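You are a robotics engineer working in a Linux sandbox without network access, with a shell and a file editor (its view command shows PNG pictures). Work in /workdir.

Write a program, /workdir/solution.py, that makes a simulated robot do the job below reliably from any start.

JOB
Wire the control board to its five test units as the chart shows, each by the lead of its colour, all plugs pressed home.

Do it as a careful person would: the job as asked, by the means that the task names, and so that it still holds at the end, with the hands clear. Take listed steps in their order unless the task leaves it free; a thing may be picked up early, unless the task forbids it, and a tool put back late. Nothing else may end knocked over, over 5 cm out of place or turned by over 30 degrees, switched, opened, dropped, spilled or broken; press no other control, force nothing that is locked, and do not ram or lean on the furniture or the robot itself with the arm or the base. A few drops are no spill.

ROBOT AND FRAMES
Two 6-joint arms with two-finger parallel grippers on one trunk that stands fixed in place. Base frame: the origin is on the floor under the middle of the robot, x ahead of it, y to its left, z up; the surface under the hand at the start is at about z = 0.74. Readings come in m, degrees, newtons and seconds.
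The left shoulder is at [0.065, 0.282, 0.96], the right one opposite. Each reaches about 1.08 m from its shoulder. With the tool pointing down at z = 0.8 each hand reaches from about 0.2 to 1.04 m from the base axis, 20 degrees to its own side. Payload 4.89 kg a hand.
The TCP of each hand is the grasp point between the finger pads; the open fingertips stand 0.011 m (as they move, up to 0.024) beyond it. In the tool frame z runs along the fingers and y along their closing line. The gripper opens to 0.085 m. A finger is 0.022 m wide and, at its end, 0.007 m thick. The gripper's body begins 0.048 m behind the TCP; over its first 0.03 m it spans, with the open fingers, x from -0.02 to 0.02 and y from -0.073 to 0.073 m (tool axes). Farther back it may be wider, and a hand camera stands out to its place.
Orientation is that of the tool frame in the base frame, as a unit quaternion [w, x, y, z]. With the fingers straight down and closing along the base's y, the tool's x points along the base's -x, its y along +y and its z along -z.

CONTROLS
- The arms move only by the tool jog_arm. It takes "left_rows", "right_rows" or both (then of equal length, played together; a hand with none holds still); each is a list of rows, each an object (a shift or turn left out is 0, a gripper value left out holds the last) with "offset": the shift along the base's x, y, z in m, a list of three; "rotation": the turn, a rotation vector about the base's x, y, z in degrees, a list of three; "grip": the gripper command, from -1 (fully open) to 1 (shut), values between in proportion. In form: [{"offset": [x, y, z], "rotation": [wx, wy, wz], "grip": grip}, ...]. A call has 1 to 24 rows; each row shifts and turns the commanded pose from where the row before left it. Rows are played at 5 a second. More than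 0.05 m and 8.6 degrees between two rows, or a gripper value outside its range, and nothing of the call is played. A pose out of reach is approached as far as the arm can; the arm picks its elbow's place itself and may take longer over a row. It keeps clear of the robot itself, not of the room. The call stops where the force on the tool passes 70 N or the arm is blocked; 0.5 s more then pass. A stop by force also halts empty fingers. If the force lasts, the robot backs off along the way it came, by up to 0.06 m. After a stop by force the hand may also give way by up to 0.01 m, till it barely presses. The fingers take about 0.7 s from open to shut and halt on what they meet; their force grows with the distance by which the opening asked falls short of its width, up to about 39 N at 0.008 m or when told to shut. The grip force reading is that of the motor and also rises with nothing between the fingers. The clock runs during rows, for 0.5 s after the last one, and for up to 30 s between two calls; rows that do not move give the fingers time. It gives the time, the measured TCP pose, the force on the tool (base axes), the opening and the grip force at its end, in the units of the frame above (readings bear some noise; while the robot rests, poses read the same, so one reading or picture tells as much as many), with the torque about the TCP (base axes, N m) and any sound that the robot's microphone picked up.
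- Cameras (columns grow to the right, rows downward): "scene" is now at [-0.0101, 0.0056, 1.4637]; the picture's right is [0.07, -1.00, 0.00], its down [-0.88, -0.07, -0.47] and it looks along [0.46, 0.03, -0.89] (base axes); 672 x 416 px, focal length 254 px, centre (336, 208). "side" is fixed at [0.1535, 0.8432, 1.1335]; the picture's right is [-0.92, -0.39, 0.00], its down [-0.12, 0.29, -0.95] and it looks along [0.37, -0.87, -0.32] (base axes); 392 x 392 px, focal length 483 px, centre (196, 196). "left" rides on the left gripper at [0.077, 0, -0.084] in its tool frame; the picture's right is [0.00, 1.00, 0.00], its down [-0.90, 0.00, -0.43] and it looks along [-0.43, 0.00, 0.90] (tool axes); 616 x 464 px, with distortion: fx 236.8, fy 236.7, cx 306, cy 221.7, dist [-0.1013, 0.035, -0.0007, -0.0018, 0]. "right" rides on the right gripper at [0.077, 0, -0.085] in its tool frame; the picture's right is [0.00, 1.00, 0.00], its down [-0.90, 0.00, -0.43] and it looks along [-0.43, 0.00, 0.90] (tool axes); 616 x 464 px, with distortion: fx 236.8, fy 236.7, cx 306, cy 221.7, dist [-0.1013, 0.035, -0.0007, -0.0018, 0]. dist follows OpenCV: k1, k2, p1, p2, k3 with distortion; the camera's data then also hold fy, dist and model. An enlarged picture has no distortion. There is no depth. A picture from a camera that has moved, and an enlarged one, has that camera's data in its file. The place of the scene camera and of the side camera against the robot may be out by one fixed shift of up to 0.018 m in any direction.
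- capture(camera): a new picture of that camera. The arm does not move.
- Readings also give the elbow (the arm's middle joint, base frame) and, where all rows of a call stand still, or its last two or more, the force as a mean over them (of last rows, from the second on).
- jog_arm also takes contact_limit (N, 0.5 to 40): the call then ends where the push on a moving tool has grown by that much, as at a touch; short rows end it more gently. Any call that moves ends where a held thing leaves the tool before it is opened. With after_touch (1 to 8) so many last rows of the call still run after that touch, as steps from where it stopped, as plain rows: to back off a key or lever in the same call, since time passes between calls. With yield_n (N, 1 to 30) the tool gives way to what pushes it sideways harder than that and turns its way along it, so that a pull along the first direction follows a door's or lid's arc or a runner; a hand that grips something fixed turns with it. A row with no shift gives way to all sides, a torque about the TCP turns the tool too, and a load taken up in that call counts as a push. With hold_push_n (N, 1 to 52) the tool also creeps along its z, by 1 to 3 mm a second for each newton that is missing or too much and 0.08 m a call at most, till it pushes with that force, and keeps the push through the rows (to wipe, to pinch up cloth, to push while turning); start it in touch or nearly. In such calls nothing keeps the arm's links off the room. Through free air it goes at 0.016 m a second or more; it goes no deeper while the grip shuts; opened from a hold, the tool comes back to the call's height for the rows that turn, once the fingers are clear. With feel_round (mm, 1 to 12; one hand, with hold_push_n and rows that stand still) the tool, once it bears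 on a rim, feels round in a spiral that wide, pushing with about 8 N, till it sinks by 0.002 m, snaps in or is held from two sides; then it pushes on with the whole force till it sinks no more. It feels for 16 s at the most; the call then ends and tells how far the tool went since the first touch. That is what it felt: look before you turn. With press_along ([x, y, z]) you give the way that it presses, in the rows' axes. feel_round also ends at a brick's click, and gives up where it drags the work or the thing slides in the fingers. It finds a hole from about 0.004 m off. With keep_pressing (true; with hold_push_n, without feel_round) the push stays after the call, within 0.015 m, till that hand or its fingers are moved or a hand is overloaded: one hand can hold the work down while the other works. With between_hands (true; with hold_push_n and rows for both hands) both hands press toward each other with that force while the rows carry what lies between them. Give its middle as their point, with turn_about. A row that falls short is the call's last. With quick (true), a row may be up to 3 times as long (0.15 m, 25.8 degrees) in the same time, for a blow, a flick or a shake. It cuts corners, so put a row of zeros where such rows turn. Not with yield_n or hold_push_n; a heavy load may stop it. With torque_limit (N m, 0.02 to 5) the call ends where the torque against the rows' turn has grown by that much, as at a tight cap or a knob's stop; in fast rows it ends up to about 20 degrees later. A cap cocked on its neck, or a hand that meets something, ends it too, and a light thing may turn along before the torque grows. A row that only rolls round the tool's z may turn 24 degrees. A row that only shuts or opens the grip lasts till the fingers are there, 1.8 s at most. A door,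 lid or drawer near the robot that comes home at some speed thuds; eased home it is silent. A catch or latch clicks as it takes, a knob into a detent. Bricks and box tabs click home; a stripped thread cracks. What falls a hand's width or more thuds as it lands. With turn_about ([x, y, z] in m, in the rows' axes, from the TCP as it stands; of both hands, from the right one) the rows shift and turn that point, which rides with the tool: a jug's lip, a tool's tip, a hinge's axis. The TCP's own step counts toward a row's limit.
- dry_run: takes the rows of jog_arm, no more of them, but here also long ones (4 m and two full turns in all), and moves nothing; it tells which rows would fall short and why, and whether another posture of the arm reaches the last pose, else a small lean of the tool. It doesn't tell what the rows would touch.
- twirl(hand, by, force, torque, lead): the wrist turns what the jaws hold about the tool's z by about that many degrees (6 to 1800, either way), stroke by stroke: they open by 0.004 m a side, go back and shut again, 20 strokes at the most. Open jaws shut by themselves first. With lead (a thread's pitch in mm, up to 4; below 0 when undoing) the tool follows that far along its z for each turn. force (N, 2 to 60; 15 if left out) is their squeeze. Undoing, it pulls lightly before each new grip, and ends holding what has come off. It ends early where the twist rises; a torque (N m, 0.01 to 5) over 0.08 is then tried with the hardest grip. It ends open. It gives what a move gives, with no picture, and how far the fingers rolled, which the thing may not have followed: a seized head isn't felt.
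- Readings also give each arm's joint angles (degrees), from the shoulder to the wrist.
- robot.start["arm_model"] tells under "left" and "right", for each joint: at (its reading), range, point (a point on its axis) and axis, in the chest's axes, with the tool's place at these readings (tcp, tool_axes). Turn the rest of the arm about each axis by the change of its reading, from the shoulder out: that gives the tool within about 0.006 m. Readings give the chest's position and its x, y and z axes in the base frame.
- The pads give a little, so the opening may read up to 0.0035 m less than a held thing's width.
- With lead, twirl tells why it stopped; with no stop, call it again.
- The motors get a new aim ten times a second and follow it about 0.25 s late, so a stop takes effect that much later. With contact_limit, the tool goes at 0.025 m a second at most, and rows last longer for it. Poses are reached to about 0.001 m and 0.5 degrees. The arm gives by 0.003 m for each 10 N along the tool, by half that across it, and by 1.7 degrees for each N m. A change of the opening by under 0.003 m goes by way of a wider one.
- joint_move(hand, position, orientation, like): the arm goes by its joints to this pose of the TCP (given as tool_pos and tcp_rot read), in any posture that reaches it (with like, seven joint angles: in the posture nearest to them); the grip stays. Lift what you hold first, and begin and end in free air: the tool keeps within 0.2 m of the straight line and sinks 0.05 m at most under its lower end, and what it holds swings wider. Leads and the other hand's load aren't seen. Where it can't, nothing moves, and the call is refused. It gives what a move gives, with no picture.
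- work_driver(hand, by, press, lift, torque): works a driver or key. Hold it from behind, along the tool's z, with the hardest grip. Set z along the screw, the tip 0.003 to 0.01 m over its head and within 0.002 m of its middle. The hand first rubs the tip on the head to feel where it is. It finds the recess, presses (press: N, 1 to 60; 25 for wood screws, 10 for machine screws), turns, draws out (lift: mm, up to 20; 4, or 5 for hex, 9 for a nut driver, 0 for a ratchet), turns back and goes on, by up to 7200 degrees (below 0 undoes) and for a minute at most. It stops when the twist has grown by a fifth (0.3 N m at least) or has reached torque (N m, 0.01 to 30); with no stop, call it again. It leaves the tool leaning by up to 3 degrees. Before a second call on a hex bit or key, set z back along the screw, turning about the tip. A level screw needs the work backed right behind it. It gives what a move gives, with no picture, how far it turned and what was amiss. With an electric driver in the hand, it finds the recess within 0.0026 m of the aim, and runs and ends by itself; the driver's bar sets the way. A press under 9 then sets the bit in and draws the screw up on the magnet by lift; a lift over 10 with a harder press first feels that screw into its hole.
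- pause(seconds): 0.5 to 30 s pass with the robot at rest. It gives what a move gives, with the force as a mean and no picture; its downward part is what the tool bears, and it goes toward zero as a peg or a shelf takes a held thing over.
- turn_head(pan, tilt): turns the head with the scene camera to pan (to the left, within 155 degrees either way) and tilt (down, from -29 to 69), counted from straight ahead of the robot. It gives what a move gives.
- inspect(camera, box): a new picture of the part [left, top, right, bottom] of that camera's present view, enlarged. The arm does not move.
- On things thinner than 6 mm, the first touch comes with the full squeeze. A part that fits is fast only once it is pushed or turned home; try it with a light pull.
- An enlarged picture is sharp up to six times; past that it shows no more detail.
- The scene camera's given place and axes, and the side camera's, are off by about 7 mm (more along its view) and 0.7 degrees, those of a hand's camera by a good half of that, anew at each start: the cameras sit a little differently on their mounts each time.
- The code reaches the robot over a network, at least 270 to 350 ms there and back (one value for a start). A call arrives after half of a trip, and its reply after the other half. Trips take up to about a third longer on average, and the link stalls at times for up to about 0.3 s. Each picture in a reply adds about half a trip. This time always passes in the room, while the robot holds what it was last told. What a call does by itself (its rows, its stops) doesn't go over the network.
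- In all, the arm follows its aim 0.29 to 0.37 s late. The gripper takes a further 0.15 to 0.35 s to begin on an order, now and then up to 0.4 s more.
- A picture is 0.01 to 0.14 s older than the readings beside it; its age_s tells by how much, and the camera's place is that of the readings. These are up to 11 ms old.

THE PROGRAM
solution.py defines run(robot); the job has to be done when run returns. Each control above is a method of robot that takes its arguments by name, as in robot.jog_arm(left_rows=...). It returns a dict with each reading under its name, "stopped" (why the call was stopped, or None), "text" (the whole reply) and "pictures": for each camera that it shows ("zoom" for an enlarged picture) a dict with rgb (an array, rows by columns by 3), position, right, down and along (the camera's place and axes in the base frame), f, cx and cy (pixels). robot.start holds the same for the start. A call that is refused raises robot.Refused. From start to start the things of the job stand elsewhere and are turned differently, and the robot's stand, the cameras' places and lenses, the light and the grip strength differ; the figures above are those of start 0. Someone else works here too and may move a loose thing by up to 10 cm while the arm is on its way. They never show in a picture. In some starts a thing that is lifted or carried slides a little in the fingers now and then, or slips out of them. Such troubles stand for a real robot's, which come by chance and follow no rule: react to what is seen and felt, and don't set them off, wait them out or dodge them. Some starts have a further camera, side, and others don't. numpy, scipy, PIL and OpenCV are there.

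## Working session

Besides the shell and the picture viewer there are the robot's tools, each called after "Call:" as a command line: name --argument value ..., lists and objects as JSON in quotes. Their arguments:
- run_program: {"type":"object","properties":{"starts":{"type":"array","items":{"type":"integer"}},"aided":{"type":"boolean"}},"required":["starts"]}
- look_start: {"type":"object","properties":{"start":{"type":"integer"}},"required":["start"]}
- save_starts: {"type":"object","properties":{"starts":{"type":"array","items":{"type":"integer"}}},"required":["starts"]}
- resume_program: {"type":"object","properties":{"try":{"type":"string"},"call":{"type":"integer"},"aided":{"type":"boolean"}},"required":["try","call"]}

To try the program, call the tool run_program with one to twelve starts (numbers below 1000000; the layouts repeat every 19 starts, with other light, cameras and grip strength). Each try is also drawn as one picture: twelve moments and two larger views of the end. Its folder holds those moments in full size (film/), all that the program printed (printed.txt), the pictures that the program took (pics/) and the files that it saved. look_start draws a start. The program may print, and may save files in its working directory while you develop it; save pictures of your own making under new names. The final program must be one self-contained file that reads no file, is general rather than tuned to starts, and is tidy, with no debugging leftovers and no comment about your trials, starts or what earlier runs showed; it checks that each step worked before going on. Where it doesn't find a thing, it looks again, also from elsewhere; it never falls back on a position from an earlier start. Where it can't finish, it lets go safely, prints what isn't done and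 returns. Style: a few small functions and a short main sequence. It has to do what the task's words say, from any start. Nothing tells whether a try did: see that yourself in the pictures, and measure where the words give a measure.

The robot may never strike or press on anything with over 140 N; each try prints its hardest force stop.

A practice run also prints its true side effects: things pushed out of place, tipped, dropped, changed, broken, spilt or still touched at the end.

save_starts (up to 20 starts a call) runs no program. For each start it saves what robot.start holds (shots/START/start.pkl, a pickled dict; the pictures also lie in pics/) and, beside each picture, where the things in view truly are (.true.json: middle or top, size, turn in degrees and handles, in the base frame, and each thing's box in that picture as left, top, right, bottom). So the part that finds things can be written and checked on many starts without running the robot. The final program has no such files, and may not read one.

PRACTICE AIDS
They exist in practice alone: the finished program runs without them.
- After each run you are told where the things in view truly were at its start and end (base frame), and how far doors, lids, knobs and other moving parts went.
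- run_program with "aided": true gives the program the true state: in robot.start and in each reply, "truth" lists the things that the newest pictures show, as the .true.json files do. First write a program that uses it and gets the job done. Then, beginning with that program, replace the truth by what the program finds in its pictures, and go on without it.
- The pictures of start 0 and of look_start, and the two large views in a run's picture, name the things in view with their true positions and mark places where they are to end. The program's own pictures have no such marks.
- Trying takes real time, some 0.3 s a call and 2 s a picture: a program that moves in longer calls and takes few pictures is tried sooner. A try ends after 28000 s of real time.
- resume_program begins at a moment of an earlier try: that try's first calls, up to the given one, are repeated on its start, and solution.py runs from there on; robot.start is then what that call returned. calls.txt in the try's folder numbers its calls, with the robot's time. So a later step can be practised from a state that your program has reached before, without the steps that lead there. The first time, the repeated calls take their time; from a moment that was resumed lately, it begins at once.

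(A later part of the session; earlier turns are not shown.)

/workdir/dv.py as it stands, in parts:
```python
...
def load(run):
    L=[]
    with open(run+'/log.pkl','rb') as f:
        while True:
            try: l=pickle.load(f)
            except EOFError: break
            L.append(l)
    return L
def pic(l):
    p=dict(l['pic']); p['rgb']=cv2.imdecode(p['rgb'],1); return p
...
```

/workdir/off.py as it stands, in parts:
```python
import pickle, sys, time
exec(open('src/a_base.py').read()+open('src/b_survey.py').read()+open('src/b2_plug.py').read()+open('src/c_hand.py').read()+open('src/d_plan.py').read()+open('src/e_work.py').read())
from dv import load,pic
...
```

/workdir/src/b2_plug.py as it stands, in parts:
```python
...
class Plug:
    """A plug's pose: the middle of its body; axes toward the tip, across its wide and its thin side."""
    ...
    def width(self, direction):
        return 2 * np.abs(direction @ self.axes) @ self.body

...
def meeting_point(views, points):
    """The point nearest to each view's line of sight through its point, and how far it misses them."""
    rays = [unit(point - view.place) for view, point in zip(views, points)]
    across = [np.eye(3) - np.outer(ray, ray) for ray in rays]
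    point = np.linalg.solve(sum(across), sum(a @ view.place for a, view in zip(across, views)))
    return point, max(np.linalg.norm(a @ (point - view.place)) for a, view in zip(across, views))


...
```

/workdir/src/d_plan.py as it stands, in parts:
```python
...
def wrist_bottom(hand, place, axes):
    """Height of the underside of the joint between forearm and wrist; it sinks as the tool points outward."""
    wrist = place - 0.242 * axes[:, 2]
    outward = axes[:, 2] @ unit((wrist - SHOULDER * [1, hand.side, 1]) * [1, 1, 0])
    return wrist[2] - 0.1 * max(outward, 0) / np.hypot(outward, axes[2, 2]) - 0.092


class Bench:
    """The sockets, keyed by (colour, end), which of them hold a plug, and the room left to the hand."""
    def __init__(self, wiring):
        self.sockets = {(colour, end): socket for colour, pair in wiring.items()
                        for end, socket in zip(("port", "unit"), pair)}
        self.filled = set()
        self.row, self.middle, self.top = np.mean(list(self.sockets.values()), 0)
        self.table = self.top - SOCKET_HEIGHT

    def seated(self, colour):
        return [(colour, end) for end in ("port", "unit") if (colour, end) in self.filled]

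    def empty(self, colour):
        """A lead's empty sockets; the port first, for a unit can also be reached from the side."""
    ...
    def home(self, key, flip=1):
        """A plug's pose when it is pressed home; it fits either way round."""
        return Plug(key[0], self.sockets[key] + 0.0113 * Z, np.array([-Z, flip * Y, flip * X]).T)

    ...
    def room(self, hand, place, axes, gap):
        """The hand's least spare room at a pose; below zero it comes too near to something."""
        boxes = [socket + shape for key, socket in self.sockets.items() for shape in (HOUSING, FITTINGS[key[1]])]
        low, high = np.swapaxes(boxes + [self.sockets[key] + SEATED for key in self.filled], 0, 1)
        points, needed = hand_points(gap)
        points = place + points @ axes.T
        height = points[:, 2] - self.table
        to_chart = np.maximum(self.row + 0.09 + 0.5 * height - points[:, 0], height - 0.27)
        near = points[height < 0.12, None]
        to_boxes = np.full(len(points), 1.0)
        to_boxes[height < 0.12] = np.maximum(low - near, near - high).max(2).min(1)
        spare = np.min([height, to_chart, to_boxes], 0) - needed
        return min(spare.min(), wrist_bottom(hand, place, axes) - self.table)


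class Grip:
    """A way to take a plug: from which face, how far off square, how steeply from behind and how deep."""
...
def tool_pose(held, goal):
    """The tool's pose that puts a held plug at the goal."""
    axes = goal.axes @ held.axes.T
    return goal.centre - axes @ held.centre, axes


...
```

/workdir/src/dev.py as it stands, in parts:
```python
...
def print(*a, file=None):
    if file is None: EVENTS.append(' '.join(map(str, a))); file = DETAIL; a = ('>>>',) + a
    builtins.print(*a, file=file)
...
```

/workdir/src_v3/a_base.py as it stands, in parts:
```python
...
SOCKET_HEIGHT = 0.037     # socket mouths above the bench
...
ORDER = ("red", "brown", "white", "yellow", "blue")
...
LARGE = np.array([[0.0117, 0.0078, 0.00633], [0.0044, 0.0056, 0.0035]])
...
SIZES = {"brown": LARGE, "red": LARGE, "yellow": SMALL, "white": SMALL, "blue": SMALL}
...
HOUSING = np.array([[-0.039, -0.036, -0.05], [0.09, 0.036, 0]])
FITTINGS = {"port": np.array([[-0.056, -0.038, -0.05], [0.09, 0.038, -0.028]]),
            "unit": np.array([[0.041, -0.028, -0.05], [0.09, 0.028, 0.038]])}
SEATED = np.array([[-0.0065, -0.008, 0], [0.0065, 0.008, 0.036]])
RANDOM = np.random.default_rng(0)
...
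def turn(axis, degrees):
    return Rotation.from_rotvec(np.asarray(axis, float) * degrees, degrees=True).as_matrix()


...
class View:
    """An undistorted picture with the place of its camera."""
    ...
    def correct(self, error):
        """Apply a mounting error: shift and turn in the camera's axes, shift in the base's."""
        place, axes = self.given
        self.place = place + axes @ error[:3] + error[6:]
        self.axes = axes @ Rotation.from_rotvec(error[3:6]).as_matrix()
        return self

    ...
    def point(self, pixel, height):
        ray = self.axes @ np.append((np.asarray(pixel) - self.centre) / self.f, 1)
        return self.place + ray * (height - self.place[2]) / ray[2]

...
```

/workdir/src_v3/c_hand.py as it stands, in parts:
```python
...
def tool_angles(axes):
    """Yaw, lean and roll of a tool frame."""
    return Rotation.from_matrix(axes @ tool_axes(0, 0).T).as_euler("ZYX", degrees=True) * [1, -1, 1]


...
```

View /workdir/v/s.png

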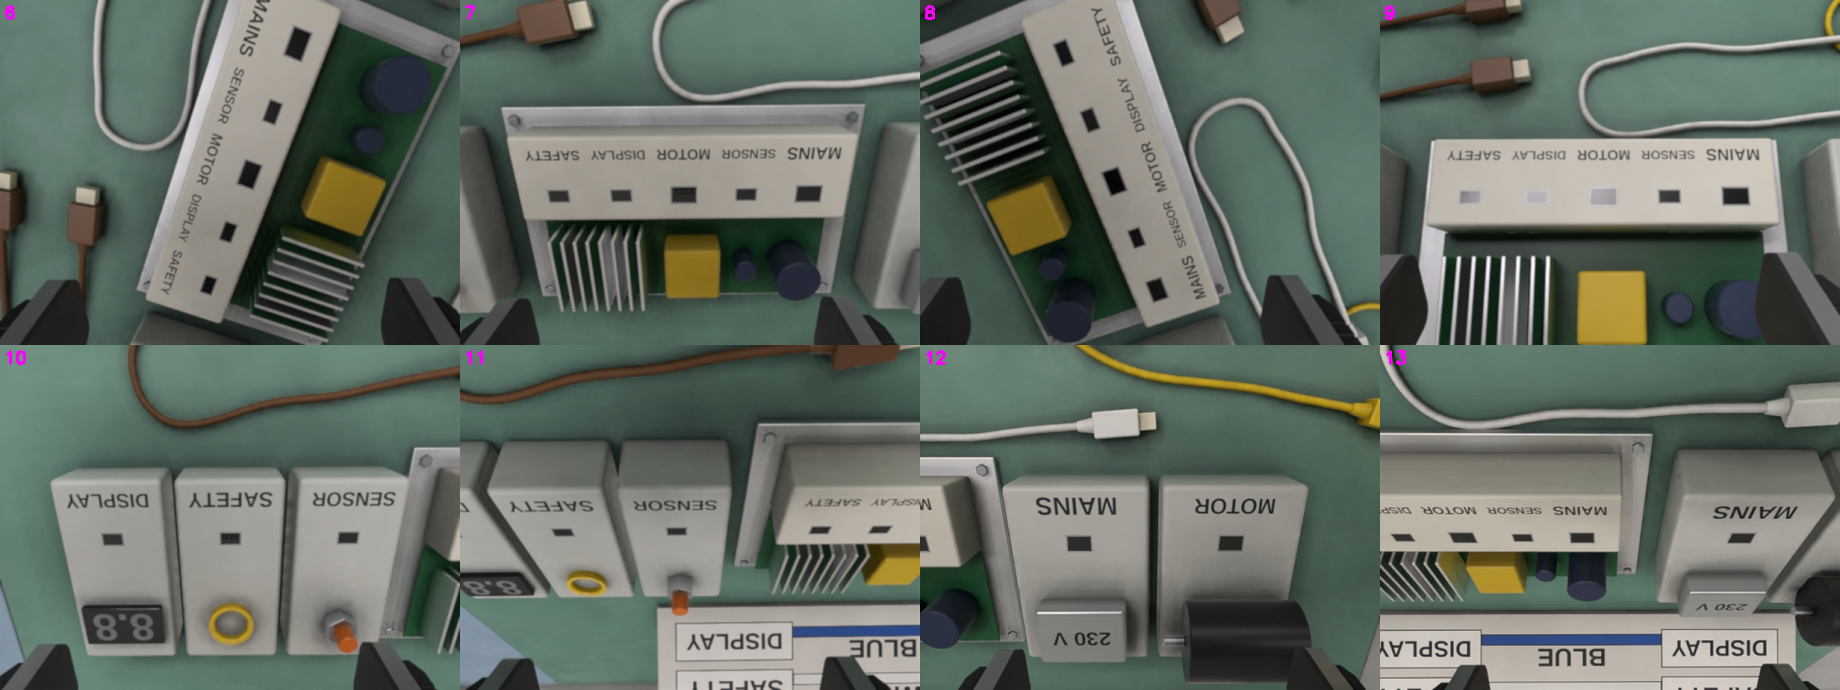

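```bash
cd /workdir; cat > t27.py <<'E'
exec(open('off.py').read())
run='019_start16'; L=load('runs/'+run); W=pickle.load(open(f'runs/{run}/wiring.pkl','rb'))[0]
err=[l['err'] for l in L if l['cam']=='right'][-1]
vs=[View(pic(L[i])).correct(err) for i in (10,11)]
print(vs[0].rgb.shape)
k=vs[0].rgb.shape[1]/460
def tri(a,b):
    p,m=meeting_point(vs,[v.point(np.array(q)*k,0.78) for v,q in zip(vs,(a,b))]); return p,m
for n,a,b,s in (('post top',(347,641-345),(679-460,607-345),'yellow'),('ring',(230,624-345),(586-460,583-345),'white'),('display corner',(164,606-345),(523-460,573-345),'blue'),('display c2',(163,644-345),(535-460,597-345),'blue')):
    p,m=tri(a,b); print(n,(p-W[s][1])*1e3,m*1e3)
E
python3 t27.py
```

```text
(462, 616, 3)
post top [49.  -0.1 20.5] 0.1985582004430458
ring [50.5 -0.5  1.6] 0.11213100681361163
display corner [39.  23.2  0.8] 0.03325577211557212
display c2 [61.9 22.   5.1] 0.7663639286337166
```

```bash
cd /workdir; python3 ev.py 019_start2 | cut -c1-900 | head -40; for s in 0 1 2 3 4 5 6 7 15 16 17 18; do cat runs/019_start$s/printed.txt | head -2 | cut -c1-400; done
```

```text
#48 | p23 red[.286 -.056 .746][103 -1 -1] q0.98 e1 s:0,0,37,.005 | ag24 q1.22 h25 q1.07[-.5 -.4 -.9]t-0 alt.53 in:True 
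#82 | p29 red[.312 -.045 .749][-170 -2 -90] q0.92 e1 s:270,0,43,.005 | ag30 q1.11 h31 q1.04[0 -0 -1.2]t1 alt.61 in:True 
#116 | p35 brown[.328 .003 .747][110 -1 -3] q1.01 e2 s:0,0,43,.005 | ag36 q1.44 h37 q1.23[-.5 -.4 -.8]t1 alt.54 in:True 
#149 | p41 brown[.378 .037 .751][-109 19 3] q0.91 e1 s:0,8,43,.007 | ag42 q1.30 h43 q.93[-.4 -.1 -1.2]t2 alt.43 in:True 
#179 | p47 white[.324 .206 .748][116 3 3] q0.87 e2 s:180,0,43,.004 | ag48 q.92 h49 q.99[0 -.3 -.5]t1 alt.49 in:True 
#213 | p53 white[.247 -.041 .748][179 -8 -89] q0.61 e0 s:None s:None m:270,-8,43,.003 R | ag54 q.86 >>the plug cannot be seated as it is LAY_DOWN 
#235 | p58 white[.249 -.098 .748][-151 -8 -89] q0.79 e1 s:None s:None m:270,0,43,.005 R | ag59 q.79 >>the plug cannot be seated as it is LAY_DOWN 
#259 | p63 white[.253 -.103 .748][-149 -11 -80] q0.82 e1 s:None s:None m:270,-8,43,-.001 R | ag64 q.99 >>the plug cannot be seated as it is LAY_DOWN UNPLUG TAKE_SEATED <pop#285> h65 q.76[-.5 -0 -.7]t0 alt.42 in:True 
#304 | p69 white[.249 -.090 .749][-160 -1 -85] q0.72 e2 s:None s:None m:270,0,43,.005 R | ag70 q.68 >>the plug cannot be seated as it is LAY_DOWN 
#326 | p74 white[.262 -.094 .749][-149 -9 -89] q0.8 e1 s:None s:None m:270,0,43,.001 R | ag75 q.84 >>the plug cannot be seated as it is LAY_DOWN 
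#348 | p79 white[.255 -.103 .748][-149 -9 -89] q0.81 e1 s:None s:None m:270,8,43,.003 R | ag80 q.82 >>the plug cannot be seated as it is LAY_DOWN UNPLUG TAKE_SEATED <pop#373> h81 q.77[-.8 .2 .4]t-0 alt.42 in:True 
#392 | p85 white[.371 .161 .749][116 3 84] q0.76 e3 s:None s:None m:270,-16,55,-.001 R | ag86 q.89 >>the plug cannot be seated as it is LAY_DOWN 
#415 | p90 yellow[.366 .385 .747][82 -1 -7] q0.98 e1 s:0,-8,37,.002 | ag91 q.97 h92 q.98[-.3 0 -1.6]t2 alt.50 in:True 
#449 | p96 yellow[.338 .130 .749][134 4 -46] q0.94 e0 s:180,24,43,.002 R | ag97 q.67 h98 q.96[-1.4 .8 1 ]t0 alt.49 in:True 
#483 | p102 blue[.285 .110 .746][62 -1 -2] q1.19 e1 s:0,0,37,.005 | ag103 q1.12 h104 q1.00[-.1 -.4 -.8]t-0 alt.56 in:True 
#519 | p108 blue[.295 .061 .745][144 -1 -88] q0.98 e1 s:270,-8,49,.002 R | ag109 q.98 h110 q.97[.3 -.2 -1.4]t1 alt.58 in:True CHECK_SEATED  {('white', 'port'): np.float64(nan)}  TAKE_SEATED 
#620 | p141 white[.255 -.095 .747][-122 1 -86] q0.78 e1 s:None s:None m:270,0,43,.005 R | ag142 q.78 >>the plug cannot be seated as it is LAY_DOWN 
#643 | p146 white[.253 -.080 .746][-124 -0 -86] q0.88 e1 s:None s:None m:270,0,43,.005 R | ag147 q.71 >>the plug cannot be seated as it is LAY_DOWN 
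#665 | p151 white[.267 -.094 .747][-119 0 -86] q0.92 e1 s:None s:None m:270,0,43,.005 R | ag152 q.76 >>the plug cannot be seated as it is LAY_DOWN UNPLUG TAKE_SEATED <pop#691> <pop#692> h153 q.75[-2.8 -.6 .5]t-13 alt.39 in:True 
#710 | p157 white[.258 -.047 .747][-149 -1 -88] q0.75 e1 s:None s:None m:270,8,43,.001 R | ag158 q.81 >>the plug cannot be seated as it is LAY_DOWN 
#734 | p162 white[.261 -.087 .746][-129 -1 -85] q0.94 e0 s:None s:None m:270,0,43,.005 R | ag163 q.77 >>the plug cannot be seated as it is LAY_DOWN 
#757 | p167 white[.244 -.091 .747][-135 1 -84] q0.9 e1 s:None s:None m:270,8,43,.001 R | ag168 q.87 >>the plug cannot be seated as it is LAY_DOWN UNPLUG TAKE_SEATED <pop#783> h169 q.86[-.3 -.3 .3]t-1 alt.43 in:True 
#802 | p173 white[.392 .019 .748][60 -2 -34] q0.72 e1 s:None s:None m:180,8,55,-.001 R | ag174 q.71 h175 q.80[-1.3 .3 1.1]t4 alt.37 in:False h176 q.52[-1.9 .9 5.5]t1 alt.23 SWEEP_MOUTH in:True CHECK_SEATED TAKE_SEATED TAKE_SEATED TAKE_SEATED TAKE_SEATED
t=1087.0 calls=545 wall=1638 white: plug cannot be seated as it is held; yellow: plug cannot be seated as it is held; pull ('blue', 'unit') the hand did not get through; pull ('white', 'unit') the hand did not get through; yellow: seated plug is out of reach; All five leads are plugged in.
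t=1292.5 calls=623 wall=1879 red: plug cannot be seated as it is held; white: plug cannot be seated as it is held; All five leads are plugged in.
t=1853.8 calls=901 wall=2845 white: plug cannot be seated as it is held; CAP 901 2845s
t=1777.2 calls=901 wall=2813 brown: plug cannot be seated as it is held; brown: fingers missed the plug; white: plug cannot be seated as it is held; white lead: something is in the fingers' way; CAP 901 2813s
t=1121.6 calls=544 wall=1645 white: plug is not square between the pads; All five leads are plugged in.
t=1495.7 calls=725 wall=2434 brown: plug did not go in; white: fingers missed the plug; white: plug cannot be seated as it is held; All five leads are plugged in.
t=1835.8 calls=901 wall=2792 brown: plug cannot be seated as it is held; white: plug cannot be seated as it is held; white: plug is not square between the pads; yellow: plug cannot be seated as it is held; blue: plug cannot be seated as it is held; CAP 901 2792s
t=1103.5 calls=579 wall=1703 red: plug cannot be seated as it is held; brown: plug cannot be seated as it is held; white: plug cannot be seated as it is held; brown: seated plug is out of reach; All five leads are plugged in.
t=1078.3 calls=534 wall=1544 white: plug cannot be seated as it is held; All five leads are plugged in.
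t=1125.9 calls=553 wall=1570 white: plug cannot be seated as it is held; yellow: plug cannot be seated as it is held; All five leads are plugged in.
t=1534.5 calls=755 wall=2374 red: plug did not go in; white: plug cannot be seated as it is held; white: fingers missed the plug; yellow: plug cannot be seated as it is held; yellow: plug has moved; All five leads are plugged in.
t=1105.2 calls=542 wall=1630 brown: plug cannot be seated as it is held; white: plug cannot be seated as it is held; All five leads are plugged in.
```

```bash
cd /workdir; cp -r src src_v4; python3 - <<'E'
import re
p='src/a_base.py'; s=open(p).read()
old=s[s.index('FITTINGS = {'):s.index('SEATED =')]
new='''BOARD = np.array([[-0.056, -0.038, -0.05], [0.09, 0.038, -0.028]])
MACHINE = np.array([[0.041, -0.028, -0.05], [0.09, 0.028, 0.038]])       # on the units with large sockets
READOUT = np.array([[0.038, -0.024, -0.05], [0.064, 0.024, 0.006]])      # on the others, one of these two
PROBE = np.array([[0.041, -0.008, -0.05], [0.058, 0.008, 0.022]])
'''
s=s.replace(old,new); open(p,'w').write(s)
p='src/d_plan.py'; s=open(p).read()
s=s.replace('''        self.table = self.top - SOCKET_HEIGHT
''','''        self.table = self.top - SOCKET_HEIGHT
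        self.boxes = []
        for (colour, end), socket in self.sockets.items():
            fittings = [BOARD] if end == "port" else [MACHINE] if SIZES[colour] is LARGE else [READOUT, PROBE]
            self.boxes += [socket + shape for shape in (HOUSING, *fittings)]
''')
s=s.replace('''        boxes = [socket + shape for key, socket in self.sockets.items() for shape in (HOUSING, FITTINGS[key[1]])]
        low, high = np.swapaxes(boxes + [''','''        low, high = np.swapaxes(self.boxes + [''')
open(p,'w').write(s)
E
cat > t26.py <<'E'
exec(open('off.py').read())
run='019_start2'; W=pickle.load(open(f'runs/{run}/wiring.pkl','rb'))[0]; B=Bench(W)
class H: side=-1
for col in ORDER:
    H.side=1 if col in ('red','brown') else -1
    B.filled.add((col,'port'))
    plug=Plug(col,np.array([.25,-.1,.748]),turn(Z,-150)@turn(X,90))
    for slant in (25,31,37,43,49,55):
      for depth in (0.007,0.002):
        held=Grip(270,0,slant,depth).held(plug)
        for flip in (1,-1):
            place,axes=tool_pose(held,B.home((col,'unit'),flip))
            if axes[1,2]*H.side<0: print(col,slant,depth,tool_angles(axes),'room %.1f'%(1e3*B.room(H,place,axes,held.width(Y)+0.007)),'wrist %.0f'%(1e3*(wrist_bottom(H,place,axes)-B.table)))
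    B.filled.add((col,'unit'))
E
python3 t26.py
```

```text
red 25 0.007 [-90.  25.   0.] room 1.2 wrist 194
red 25 0.002 [-90.  25.   0.] room 1.5 wrist 194
red 31 0.007 [-90.  31.   0.] room 0.4 wrist 182
red 31 0.002 [-90.  31.   0.] room 1.1 wrist 182
red 37 0.007 [-90.  37.   0.] room 0.4 wrist 167
red 37 0.002 [-90.  37.   0.] room 2.4 wrist 167
red 43 0.007 [-90.  43.   0.] room 0.8 wrist 150
red 43 0.002 [-90.  43.   0.] room 2.3 wrist 150
red 49 0.007 [-90.  49.   0.] room 0.4 wrist 131
red 49 0.002 [-90.  49.   0.] room 1.7 wrist 131
red 55 0.007 [-90.  55.   0.] room 0.4 wrist 110
red 55 0.002 [-90.  55.   0.] room 2.4 wrist 110
brown 25 0.007 [-90.  25.   0.] room 1.2 wrist 194
brown 25 0.002 [-90.  25.   0.] room 1.5 wrist 194
brown 31 0.007 [-90.  31.   0.] room 0.4 wrist 182
brown 31 0.002 [-90.  31.   0.] room 1.1 wrist 182
brown 37 0.007 [-90.  37.   0.] room 0.4 wrist 167
brown 37 0.002 [-90.  37.   0.] room -0.9 wrist 167
brown 43 0.007 [-90.  43.   0.] room 0.8 wrist 150
brown 43 0.002 [-90.  43.   0.] room -3.1 wrist 150
brown 49 0.007 [-90.  49.   0.] room -3.3 wrist 131
brown 49 0.002 [-90.  49.   0.] room -4.8 wrist 131
brown 55 0.007 [-90.  55.   0.] room -8.9 wrist 110
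brown 55 0.002 [-90.  55.   0.] room -8.9 wrist 110
white 25 0.007 [90. 25.  0.] room 2.4 wrist 189
white 25 0.002 [90. 25.  0.] room 2.4 wrist 190
white 31 0.007 [90. 31.  0.] room 2.4 wrist 179
white 31 0.002 [90. 31.  0.] room 2.4 wrist 180
white 37 0.007 [90. 37.  0.] room 2.4 wrist 167
white 37 0.002 [90. 37.  0.] room 2.4 wrist 167
white 43 0.007 [90. 43.  0.] room 2.4 wrist 150
white 43 0.002 [90. 43.  0.] room 2.4 wrist 150
white 49 0.007 [90. 49.  0.] room 2.4 wrist 131
white 49 0.002 [90. 49.  0.] room 2.4 wrist 131
white 55 0.007 [90. 55.  0.] room 2.4 wrist 109
white 55 0.002 [90. 55.  0.] room 0.8 wrist 109
yellow 25 0.007 [90. 25.  0.] room 2.4 wrist 182
yellow 25 0.002 [90. 25.  0.] room 2.4 wrist 183
yellow 31 0.007 [90. 31.  0.] room 2.4 wrist 170
yellow 31 0.002 [90. 31.  0.] room 2.4 wrist 171
yellow 37 0.007 [90. 37.  0.] room 2.4 wrist 157
yellow 37 0.002 [90. 37.  0.] room 0.9 wrist 158
yellow 43 0.007 [90. 43.  0.] room 1.9 wrist 143
yellow 43 0.002 [90. 43.  0.] room -0.4 wrist 144
yellow 49 0.007 [90. 49.  0.] room -1.4 wrist 127
yellow 49 0.002 [90. 49.  0.] room -1.4 wrist 129
yellow 55 0.007 [90. 55.  0.] room -7.0 wrist 110
yellow 55 0.002 [90. 55.  0.] room -6.8 wrist 110
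blue 25 0.007 [90. 25.  0.] room 2.4 wrist 194
blue 25 0.002 [90. 25.  0.] room 2.4 wrist 194
blue 31 0.007 [90. 31.  0.] room 2.4 wrist 182
blue 31 0.002 [90. 31.  0.] room 2.4 wrist 182
blue 37 0.007 [90. 37.  0.] room 2.4 wrist 167
blue 37 0.002 [90. 37.  0.] room 2.4 wrist 167
blue 43 0.007 [90. 43.  0.] room 2.4 wrist 150
blue 43 0.002 [90. 43.  0.] room 2.4 wrist 150
blue 49 0.007 [90. 49.  0.] room 2.4 wrist 131
blue 49 0.002 [90. 49.  0.] room 2.4 wrist 131
blue 55 0.007 [90. 55.  0.] room 2.4 wrist 110
blue 55 0.002 [90. 55.  0.] room 2.4 wrist 110
```

```bash
cd /workdir; grep -h -n "would meet\|other arm" runs/019_start*/detail.txt | grep -v dry | cut -c1-330 | head -40; echo; grep -c "would meet" runs/019_start*/detail.txt
```

```text
670:  #445 t=881.6 R 6  [0.4027, -0.2393, 0.84] [-0. 39. -0.] F [-1.3, -0.3, -0.1] gap 0.0218  right hand out of reach, approached as far as the arm can: row 2 (row 2: the arm would meet the robot's body; short by 0.019 m and 0.0 degrees)
675:  #447 t=884.3 R 15  [0.4028, -0.2393, 0.8459] [-0. 39. -0.] F [0.1, 0.0, -0.2] gap 0.0218  right hand out of reach, approached as far as the arm can: row 1 (row 1: the arm would meet the robot's body; short by 0.024 m and 0.0 degrees)
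690:  #457 t=911.6 L 10  [0.3305, -0.1318, 0.94] [ 0. 35. -0.] F [0.3, 0.3, 0.7] gap 0.0225  left hand out of reach, approached as far as the arm can: row 3 (row 3: the arm would meet the other arm; short by 0.031 m and 0.0 degrees)
707:  #467 t=935.1 L 12  [0.325, -0.1309, 0.9396] [ 0. 35.  0.] F [0.2, -0.3, -0.2] gap 0.0221  left hand out of reach, approached as far as the arm can: row 6 (row 6: the arm would meet the other arm; short by 0.012 m and 0.0 degrees)
758:  #501 t=1007.7 R 12  [0.4027, -0.2393, 0.8461] [-0. 39. -0.] F [-0.4, -0.2, 0.3] gap 0.04  right hand out of reach, approached as far as the arm can: row 1 (row 1: the arm would meet the robot's body; short by 0.03 m and 0.0 degrees)
761:  #503 t=1009.9 R 13  [0.4027, -0.2394, 0.8461] [-0. 39. -0.] F [-0.6, -0.2, -0.5] gap 0.04  right hand out of reach, approached as far as the arm can: row 1 (row 1: the arm would meet the robot's body; short by 0.03 m and 0.0 degrees)
764:  #505 t=1012.0 R 13  [0.4027, -0.2393, 0.8461] [-0. 39. -0.] F [-1.0, -0.4, 0.1] gap 0.04  right hand out of reach, approached as far as the arm can: row 1 (row 1: the arm would meet the robot's body; short by 0.032 m and 0.0 degrees)
767:  #507 t=1014.2 R 12  [0.4027, -0.2394, 0.8461] [-0. 39. -0.] F [0.0, -0.3, -0.4] gap 0.04  right hand out of reach, approached as far as the arm can: row 1 (row 1: the arm would meet the robot's body; short by 0.03 m and 0.0 degrees)
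770:  #509 t=1016.4 R 13  [0.4027, -0.2394, 0.8461] [-0. 39. -0.] F [0.4, -0.5, 0.6] gap 0.04  right hand out of reach, approached as far as the arm can: row 1 (row 1: the arm would meet the robot's body; short by 0.031 m and 0.0 degrees)
773:  #511 t=1018.4 R 13  [0.4027, -0.2394, 0.8461] [-0. 39. -0.] F [0.3, 1.5, -0.3] gap 0.04  right hand out of reach, approached as far as the arm can: row 1 (row 1: the arm would meet the robot's body; short by 0.032 m and 0.0 degrees)
776:  #513 t=1020.5 R 12  [0.4027, -0.2394, 0.8461] [-0. 39. -0.] F [1.0, 0.5, -0.4] gap 0.04  right hand out of reach, approached as far as the arm can: row 1 (row 1: the arm would meet the robot's body; short by 0.03 m and 0.0 degrees)
779:  #515 t=1022.7 R 13  [0.4027, -0.2393, 0.8461] [-0. 39. -0.] F [0.4, -0.7, 0.3] gap 0.04  right hand out of reach, approached as far as the arm can: row 1 (row 1: the arm would meet the robot's body; short by 0.031 m and 0.0 degrees)
782:  #517 t=1024.8 R 13  [0.4027, -0.2394, 0.8461] [-0. 39. -0.] F [-0.7, -0.2, -0.2] gap 0.04  right hand out of reach, approached as far as the arm can: row 1 (row 1: the arm would meet the robot's body; short by 0.031 m and 0.0 degrees)
785:  #519 t=1026.9 R 13  [0.4027, -0.2393, 0.8461] [-0. 39. -0.] F [0.6, -0.2, 0.3] gap 0.04  right hand out of reach, approached as far as the arm can: row 1 (row 1: the arm would meet the robot's body; short by 0.032 m and 0.0 degrees)
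788:  #521 t=1029.0 R 13  [0.4027, -0.2394, 0.8461] [-0. 39. -0.] F [0.5, -0.1, 0.1] gap 0.04  right hand out of reach, approached as far as the arm can: row 1 (row 1: the arm would meet the robot's body; short by 0.031 m and 0.0 degrees)
791:  #523 t=1031.2 R 14  [0.4027, -0.2393, 0.8461] [-0. 39. -0.] F [-0.5, 0.3, 0.2] gap 0.04  right hand out of reach, approached as far as the arm can: row 1 (row 1: the arm would meet the robot's body; short by 0.031 m and 0.0 degrees)
159:  #125 t=229.8 R 6  [0.334, 0.2489, 0.9062] [-0. 44.  0.] F [0.1, 0.6, -0.1] gap 0.0247  right hand out of reach, approached as far as the arm can: row 5 (row 5: the arm would meet the other arm; short by 0.018 m and 0.0 degrees)
146:  #112 t=207.0 L 6  [0.4201, 0.2498, 0.8669] [ 0. 44. -0.] F [0.6, -0.8, -0.2] gap 0.0248  left hand out of reach, approached as far as the arm can: row 3 (row 3: the arm would meet the robot's body; short by 0.008 m and 0.0 degrees)
149:  #113 t=208.2 L 4  [0.4205, 0.2499, 0.8718] [ 0. 44. -0.] F [-0.5, -0.4, -0.4] gap 0.0248  left hand out of reach, approached as far as the arm can: row 1 (row 1: the arm would meet the robot's body; short by 0.026 m and 0.0 degrees)
899:  #599 t=1180.6 R 6  [0.4031, -0.2407, 0.8405] [ 0. 38.  0.] F [0.1, 1.1, 0.5] gap 0.022  right hand out of reach, approached as far as the arm can: row 2 (row 2: the arm would meet the robot's body; short by 0.016 m and 0.0 degrees)
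143:  #109 t=197.8 L 5  [0.4206, 0.2512, 0.8643] [ 0. 44. -0.] F [0.3, -0.4, 0.7] gap 0.0247  left hand out of reach, approached as far as the arm can: row 3 (row 3: the arm would meet the robot's body; short by 0.034 m and 0.0 degrees)
146:  #110 t=198.9 L 4  [0.4203, 0.2513, 0.8682] [ 0. 44. -0.] F [-0.4, 0.0, 0.6] gap 0.0247  left hand out of reach, approached as far as the arm can: row 1 (row 1: the arm would meet the robot's body; short by 0.029 m and 0.0 degrees)
243:  #175 t=330.8 L 5  [0.3861, 0.2187, 0.8503] [-0. 45.  0.] F [-1.0, 0.1, 0.9] gap 0.0246  left hand out of reach, approached as far as the arm can: row 2 (row 2: the arm would meet the robot's body; short by 0.013 m and 0.0 degrees)
246:  #176 t=332.0 L 4  [0.3858, 0.2187, 0.8525] [-0. 45.  0.] F [-0.2, -0.9, 0.3] gap 0.0246  left hand out of reach, approached as far as the arm can: row 1 (row 1: the arm would meet the robot's body; short by 0.036 m and 0.0 degrees)
1070:  #664 t=1301.6 R 5  [0.4133, -0.2408, 0.873] [ 0. 44. -0.] F [-0.2, -0.2, -0.2] gap 0.0219  right hand out of reach, approached as far as the arm can: row 3 (row 3: the arm would meet the robot's body; short by 0.021 m and 0.0 degrees)
383:  #264 t=524.4 R 6  [0.4037, -0.2305, 0.8808] [ 1. 45. -0.] F [0.5, -0.2, 0.2] gap 0.0219  right hand out of reach, approached as far as the arm can: row 4 (row 4: the arm would meet the robot's body; short by 0.017 m and 0.0 degrees)
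639:  #422 t=843.2 R 6  [0.4419, -0.2893, 0.8423] [-0. 41. -0.] F [-1.3, 0.0, 0.3] gap 0.0222  right hand out of reach, approached as far as the arm can: row 2 (row 2: the arm would meet the robot's body; short by 0.008 m and 0.0 degrees)
644:  #424 t=846.4 R 14  [0.442, -0.2896, 0.8432] [-0. 41. -0.] F [-0.2, -0.4, -0.1] gap 0.0222  right hand out of reach, approached as far as the arm can: row 1 (row 1: the arm would meet the robot's body; short by 0.038 m and 0.0 degrees)
670:  #441 t=888.4 R 4  [0.442, -0.2898, 0.8467] [-0. 41. -0.] F [-0.3, 0.5, 0.0] gap 0.0222  right hand out of reach, approached as far as the arm can: row 1 (row 1: the arm would meet the robot's body; short by 0.029 m and 0.0 degrees) stops so far: 1, the hardest at 108 N
149:  #113 t=216.5 R 6  [0.3673, 0.2498, 0.8656] [-0. 45.  1.] F [0.0, -0.3, 0.6] gap 0.0247  right hand out of reach, approached as far as the arm can: row 3 (row 3: the arm would meet the other arm; short by 0.008 m and 0.0 degrees)
978:  #623 t=1244.7 R 6  [0.4017, -0.2417, 0.8442] [ 0. 37.  0.] F [0.5, -0.9, -0.8] gap 0.0217  right hand out of reach, approached as far as the arm can: row 2 (row 2: the arm would meet the robot's body; short by 0.012 m and 0.0 degrees)

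runs/019_start0/detail.txt:17
runs/019_start1/detail.txt:6
runs/019_start15/detail.txt:8
runs/019_start16/detail.txt:2
runs/019_start17/detail.txt:20
runs/019_start18/detail.txt:2
runs/019_start2/detail.txt:3
runs/019_start3/detail.txt:1
runs/019_start4/detail.txt:4
runs/019_start5/detail.txt:8
runs/019_start6/detail.txt:8
runs/019_start7/detail.txt:6
```

```bash
cd /workdir; grep -h "stopped" runs/019_start*/detail.txt | grep -v "contact_limit\|feel_round" | cut -c1-300 | head -50
```

```text
  #315 t=635.1 R 2  [0.2744, -0.127, 0.7712] [ 16. -42. -36.] F [1.5, -0.2, 0.5] gap 0.0 stopped in row 2 (right hand): the held thing left the tool; the commanded pose is now the measured one stopped in row 2 (right hand): the held thing left the tool; the commanded pose is now the measured one
  #420 t=815.8 L 7  [0.4846, -0.1211, 0.8087] [ 0. 35. -1.] F [-1.6, 0.6, 2.2] gap 0.0138 stopped in row 5 (left hand): the held thing left the tool; the commanded pose is now the measured one stopped in row 5 (left hand): the held thing left the tool; the commanded pose is now the measured one
  #437 t=863.2 L 7  [0.4857, -0.0431, 0.8103] [-0. 35.  1.] F [-0.4, 1.3, 5.6] gap 0.0134 stopped in row 5 (left hand): the held thing left the tool; the commanded pose is now the measured one stopped in row 5 (left hand): the held thing left the tool; the commanded pose is now the measured one
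  #253 t=482.1 L 3  [0.3466, 0.0199, 0.8102] [ 36. -44. -25.] F [0.4, 0.4, -0.9] gap 0.0001 stopped in row 3 (left hand): the held thing left the tool; the commanded pose is now the measured one stopped in row 3 (left hand): the held thing left the tool; the commanded pose is now the measured one
  #429 t=860.5 L 2  [0.4824, -0.0288, 0.8188] [ 1. 36. -0.] F [-5.6, -1.1, 10.6] gap 0.0069 stopped in row 2 (left hand): the force on the tool passed its limit at 108 N (the readings are from after the stop); the commanded pose is now the measured one heard: pop stops so far: 1, the hardest at 108 
  #721 t=1485.6 L 5 {'hold_push_n': 26, 'press_along': [0, 0, -1]} [0.4341, -0.0453, 0.8083] [ 1. 36. -1.] F [0.8, -0.9, 1.6] gap 0.0136 stopped in row 5 (left hand): the held thing left the tool; the commanded pose is now the measured one stopped in row 5 (left hand): the held thing left the tool; 
```

```bash
cd /workdir; grep -l "108 N" runs/019_start*/detail.txt; f=$(grep -l "108 N" runs/019_start*/detail.txt); grep -n -B14 -A12 "passed its limit at 108" $f | cut -c1-260; echo; grep -n -B12 -A8 "#721 t=1485" runs/019_start*/detail.txt | cut -c1-260
```

```text
runs/019_start4/detail.txt
635-= press_firmly None  cpu 0.0
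636-= press_home True  cpu 0.0
637-let_go right 
638-  #421 t=841.8 R 2  [0.4781, -0.2896, 0.8012] [ 0. 41. -0.] F [0.8, 0.4, 2.7] gap 0.0222 
639-  #422 t=843.2 R 6  [0.4419, -0.2893, 0.8423] [-0. 41. -0.] F [-1.3, 0.0, 0.3] gap 0.0222  right hand out of reach, approached as far as the arm can: row 2 (row 2: the arm would meet the robot's body; short by 0.008 m and 0.0 degrees)
640-= let_go None  cpu 0.0
641-check_seated (left, right)  
642-take_seated left  (red, port) 
643-  #423 t=845.2 L 2  [0.4502, 0.3307, 1.3818] [-0. -0.  0.] F [0.4, -0.3, 0.2] gap 0.0249 
644-  #424 t=846.4 R 14  [0.442, -0.2896, 0.8432] [-0. 41. -0.] F [-0.2, -0.4, -0.1] gap 0.0222  right hand out of reach, approached as far as the arm can: row 1 (row 1: the arm would meet the robot's body; short by 0.038 m and 0.0 degrees)
645-  #425 t=851.4 L 20  [0.436, -0.0287, 0.8244] [ 0. 35. -0.] F [0.2, 0.4, 0.5] gap 0.0249 
646-  #426 t=854.7 L 3 {'contact_limit': 7} [0.4841, -0.0296, 0.8086] [ 0. 35.  0.] F [-5.3, 0.7, 1.6] gap 0.0249 
647-  #427 t=856.1 L 2 {'contact_limit': 7} [0.4851, -0.0297, 0.8071] [-0. 35. -0.] F [-7.2, 1.2, 6.3] gap 0.0257 
648-  #428 t=858.1 L 2 {'contact_limit': 7} [0.4856, -0.03, 0.8059] [ 0. 35. -0.] F [-7.4, 1.0, 7.2] gap 0.0251 
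649:  #429 t=860.5 L 2  [0.4824, -0.0288, 0.8188] [ 1. 36. -0.] F [-5.6, -1.1, 10.6] gap 0.0069 stopped in row 2 (left hand): the force on the tool passed its limit at 108 N (the readings are from after the stop); the commanded pose is now the measured one hea
650-= take_seated None  cpu 0.0
651-let_go left 
652-  #430 t=863.2 L 2  [0.4812, -0.0295, 0.82] [ 1. 36. -0.] F [-0.7, 0.5, 0.6] gap 0.0162  stops so far: 1, the hardest at 108 N
653-  #431 t=865.2 L 5  [0.3882, -0.0271, 0.9465] [ 0. 36.  0.] F [0.1, 0.1, 0.0] gap 0.0162  stops so far: 1, the hardest at 108 N
654-= let_go None  cpu 0.0
655-take_seated left  (blue, port) 
656-  #432 t=867.0 L 2  [0.3882, -0.0271, 0.9465] [ 0. 36.  0.] F [-0.2, 0.3, 0.4] gap 0.0222  stops so far: 1, the hardest at 108 N
657-  #433 t=869.2 L 6  [0.4365, -0.0616, 0.8251] [-0. 35.  0.] F [0.5, -0.1, 0.0] gap 0.0222  stops so far: 1, the hardest at 108 N
658-  #434 t=872.4 L 3 {'contact_limit': 7} [0.4851, -0.0617, 0.8071] [-0. 35.  0.] F [-0.1, 0.4, 0.1] gap 0.0222  stops so far: 1, the hardest at 108 N
659-  #435 t=873.8 L 2 {'contact_limit': 7} [0.4852, -0.0619, 0.8062] [ 0. 35.  0.] F [-0.7, 0.0, 0.3] gap 0.0222  stops so far: 1, the hardest at 108 N
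660-  #436 t=875.6 L 2  [0.4861, -0.0619, 0.806] [ 0. 35.  0.] F [0.5, 0.5, 2.2] gap 0.0132  stops so far: 1, the hardest at 108 N
661-= take_seated blue[-0.0018  0.      0.0227][ -0. -55.   0.] q0.00  cpu 0.0

runs/019_start5/detail.txt-1071-let_go left 
runs/019_start5/detail.txt-1072-  #714 t=1470.7 L 2  [0.4348, -0.18, 0.8055] [ 0. 35. -0.] F [-0.4, -0.4, 0.4] gap 0.0213 
runs/019_start5/detail.txt-1073-  #715 t=1472.9 L 6  [0.3427, -0.1794, 0.9367] [ 0. 35. -0.] F [-0.8, 0.3, 0.0] gap 0.0213 
runs/019_start5/detail.txt-1074-= let_go None  cpu 0.0
runs/019_start5/detail.txt-1075-take_seated left  (white, port) 
runs/019_start5/detail.txt-1076-  #716 t=1474.3 L 2  [0.3428, -0.1794, 0.9366] [ 0. 35. -0.] F [0.1, -0.8, 0.3] gap 0.0213 
runs/019_start5/detail.txt-1077-  #717 t=1477.1 L 9  [0.3858, -0.0441, 0.8244] [-0. 35. -0.] F [0.0, 0.5, 0.0] gap 0.0213 
runs/019_start5/detail.txt-1078-  #718 t=1480.4 L 3 {'contact_limit': 7} [0.4354, -0.0444, 0.8072] [-0. 35.  0.] F [-0.5, -1.9, 1.0] gap 0.0222 
runs/019_start5/detail.txt-1079-  #719 t=1481.8 L 2 {'contact_limit': 7} [0.4354, -0.0439, 0.8063] [ 0. 35.  0.] F [-0.4, -2.7, 1.1] gap 0.0222 
runs/019_start5/detail.txt-1080-  #720 t=1483.8 L 2  [0.4349, -0.0453, 0.8079] [ 0. 35. -1.] F [-3.6, -3.6, 3.6] gap 0.0136 
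runs/019_start5/detail.txt-1081-= take_seated white[-0.0018  0.      0.0227][ -0. -55.   0.] q0.00  cpu 0.0
runs/019_start5/detail.txt-1082-press_firmly left 
runs/019_start5/detail.txt:1083:  #721 t=1485.6 L 5 {'hold_push_n': 26, 'press_along': [0, 0, -1]} [0.4341, -0.0453, 0.8083] [ 1. 36. -1.] F [0.8, -0.9, 1.6] gap 0.0136 stopped in row 5 (left hand): the held thing left the tool; the commanded pose is now the m
runs/019_start5/detail.txt-1084-  #722 t=1487.6 L 5 {'hold_push_n': 2, 'press_along': [0, 0, -1]} [0.434, -0.0456, 0.8086] [ 1. 36. -1.] F [-0.4, -2.2, 1.6] gap 0.0141 
runs/019_start5/detail.txt-1085-= press_firmly None  cpu 0.0
runs/019_start5/detail.txt-1086-let_go left 
runs/019_start5/detail.txt-1087-  #723 t=1489.4 L 2  [0.4344, -0.0448, 0.8076] [ 0. 36. -0.] F [-0.2, -1.1, 0.6] gap 0.0231 
runs/019_start5/detail.txt-1088-  #724 t=1491.4 L 5  [0.3415, -0.0436, 0.9378] [ 1. 36. -1.] F [0.5, 0.1, 1.0] gap 0.0231 
runs/019_start5/detail.txt-1089-= let_go None  cpu 0.0
runs/019_start5/detail.txt-1090-= check_seated None  cpu 11.0
runs/019_start5/detail.txt-1091-  #725 t=1495.7 L 16  [0.4515, 0.3295, 1.3806] [-0.  0. -0.] F [0.5, -0.2, 0.5] gap 0.0231 
```

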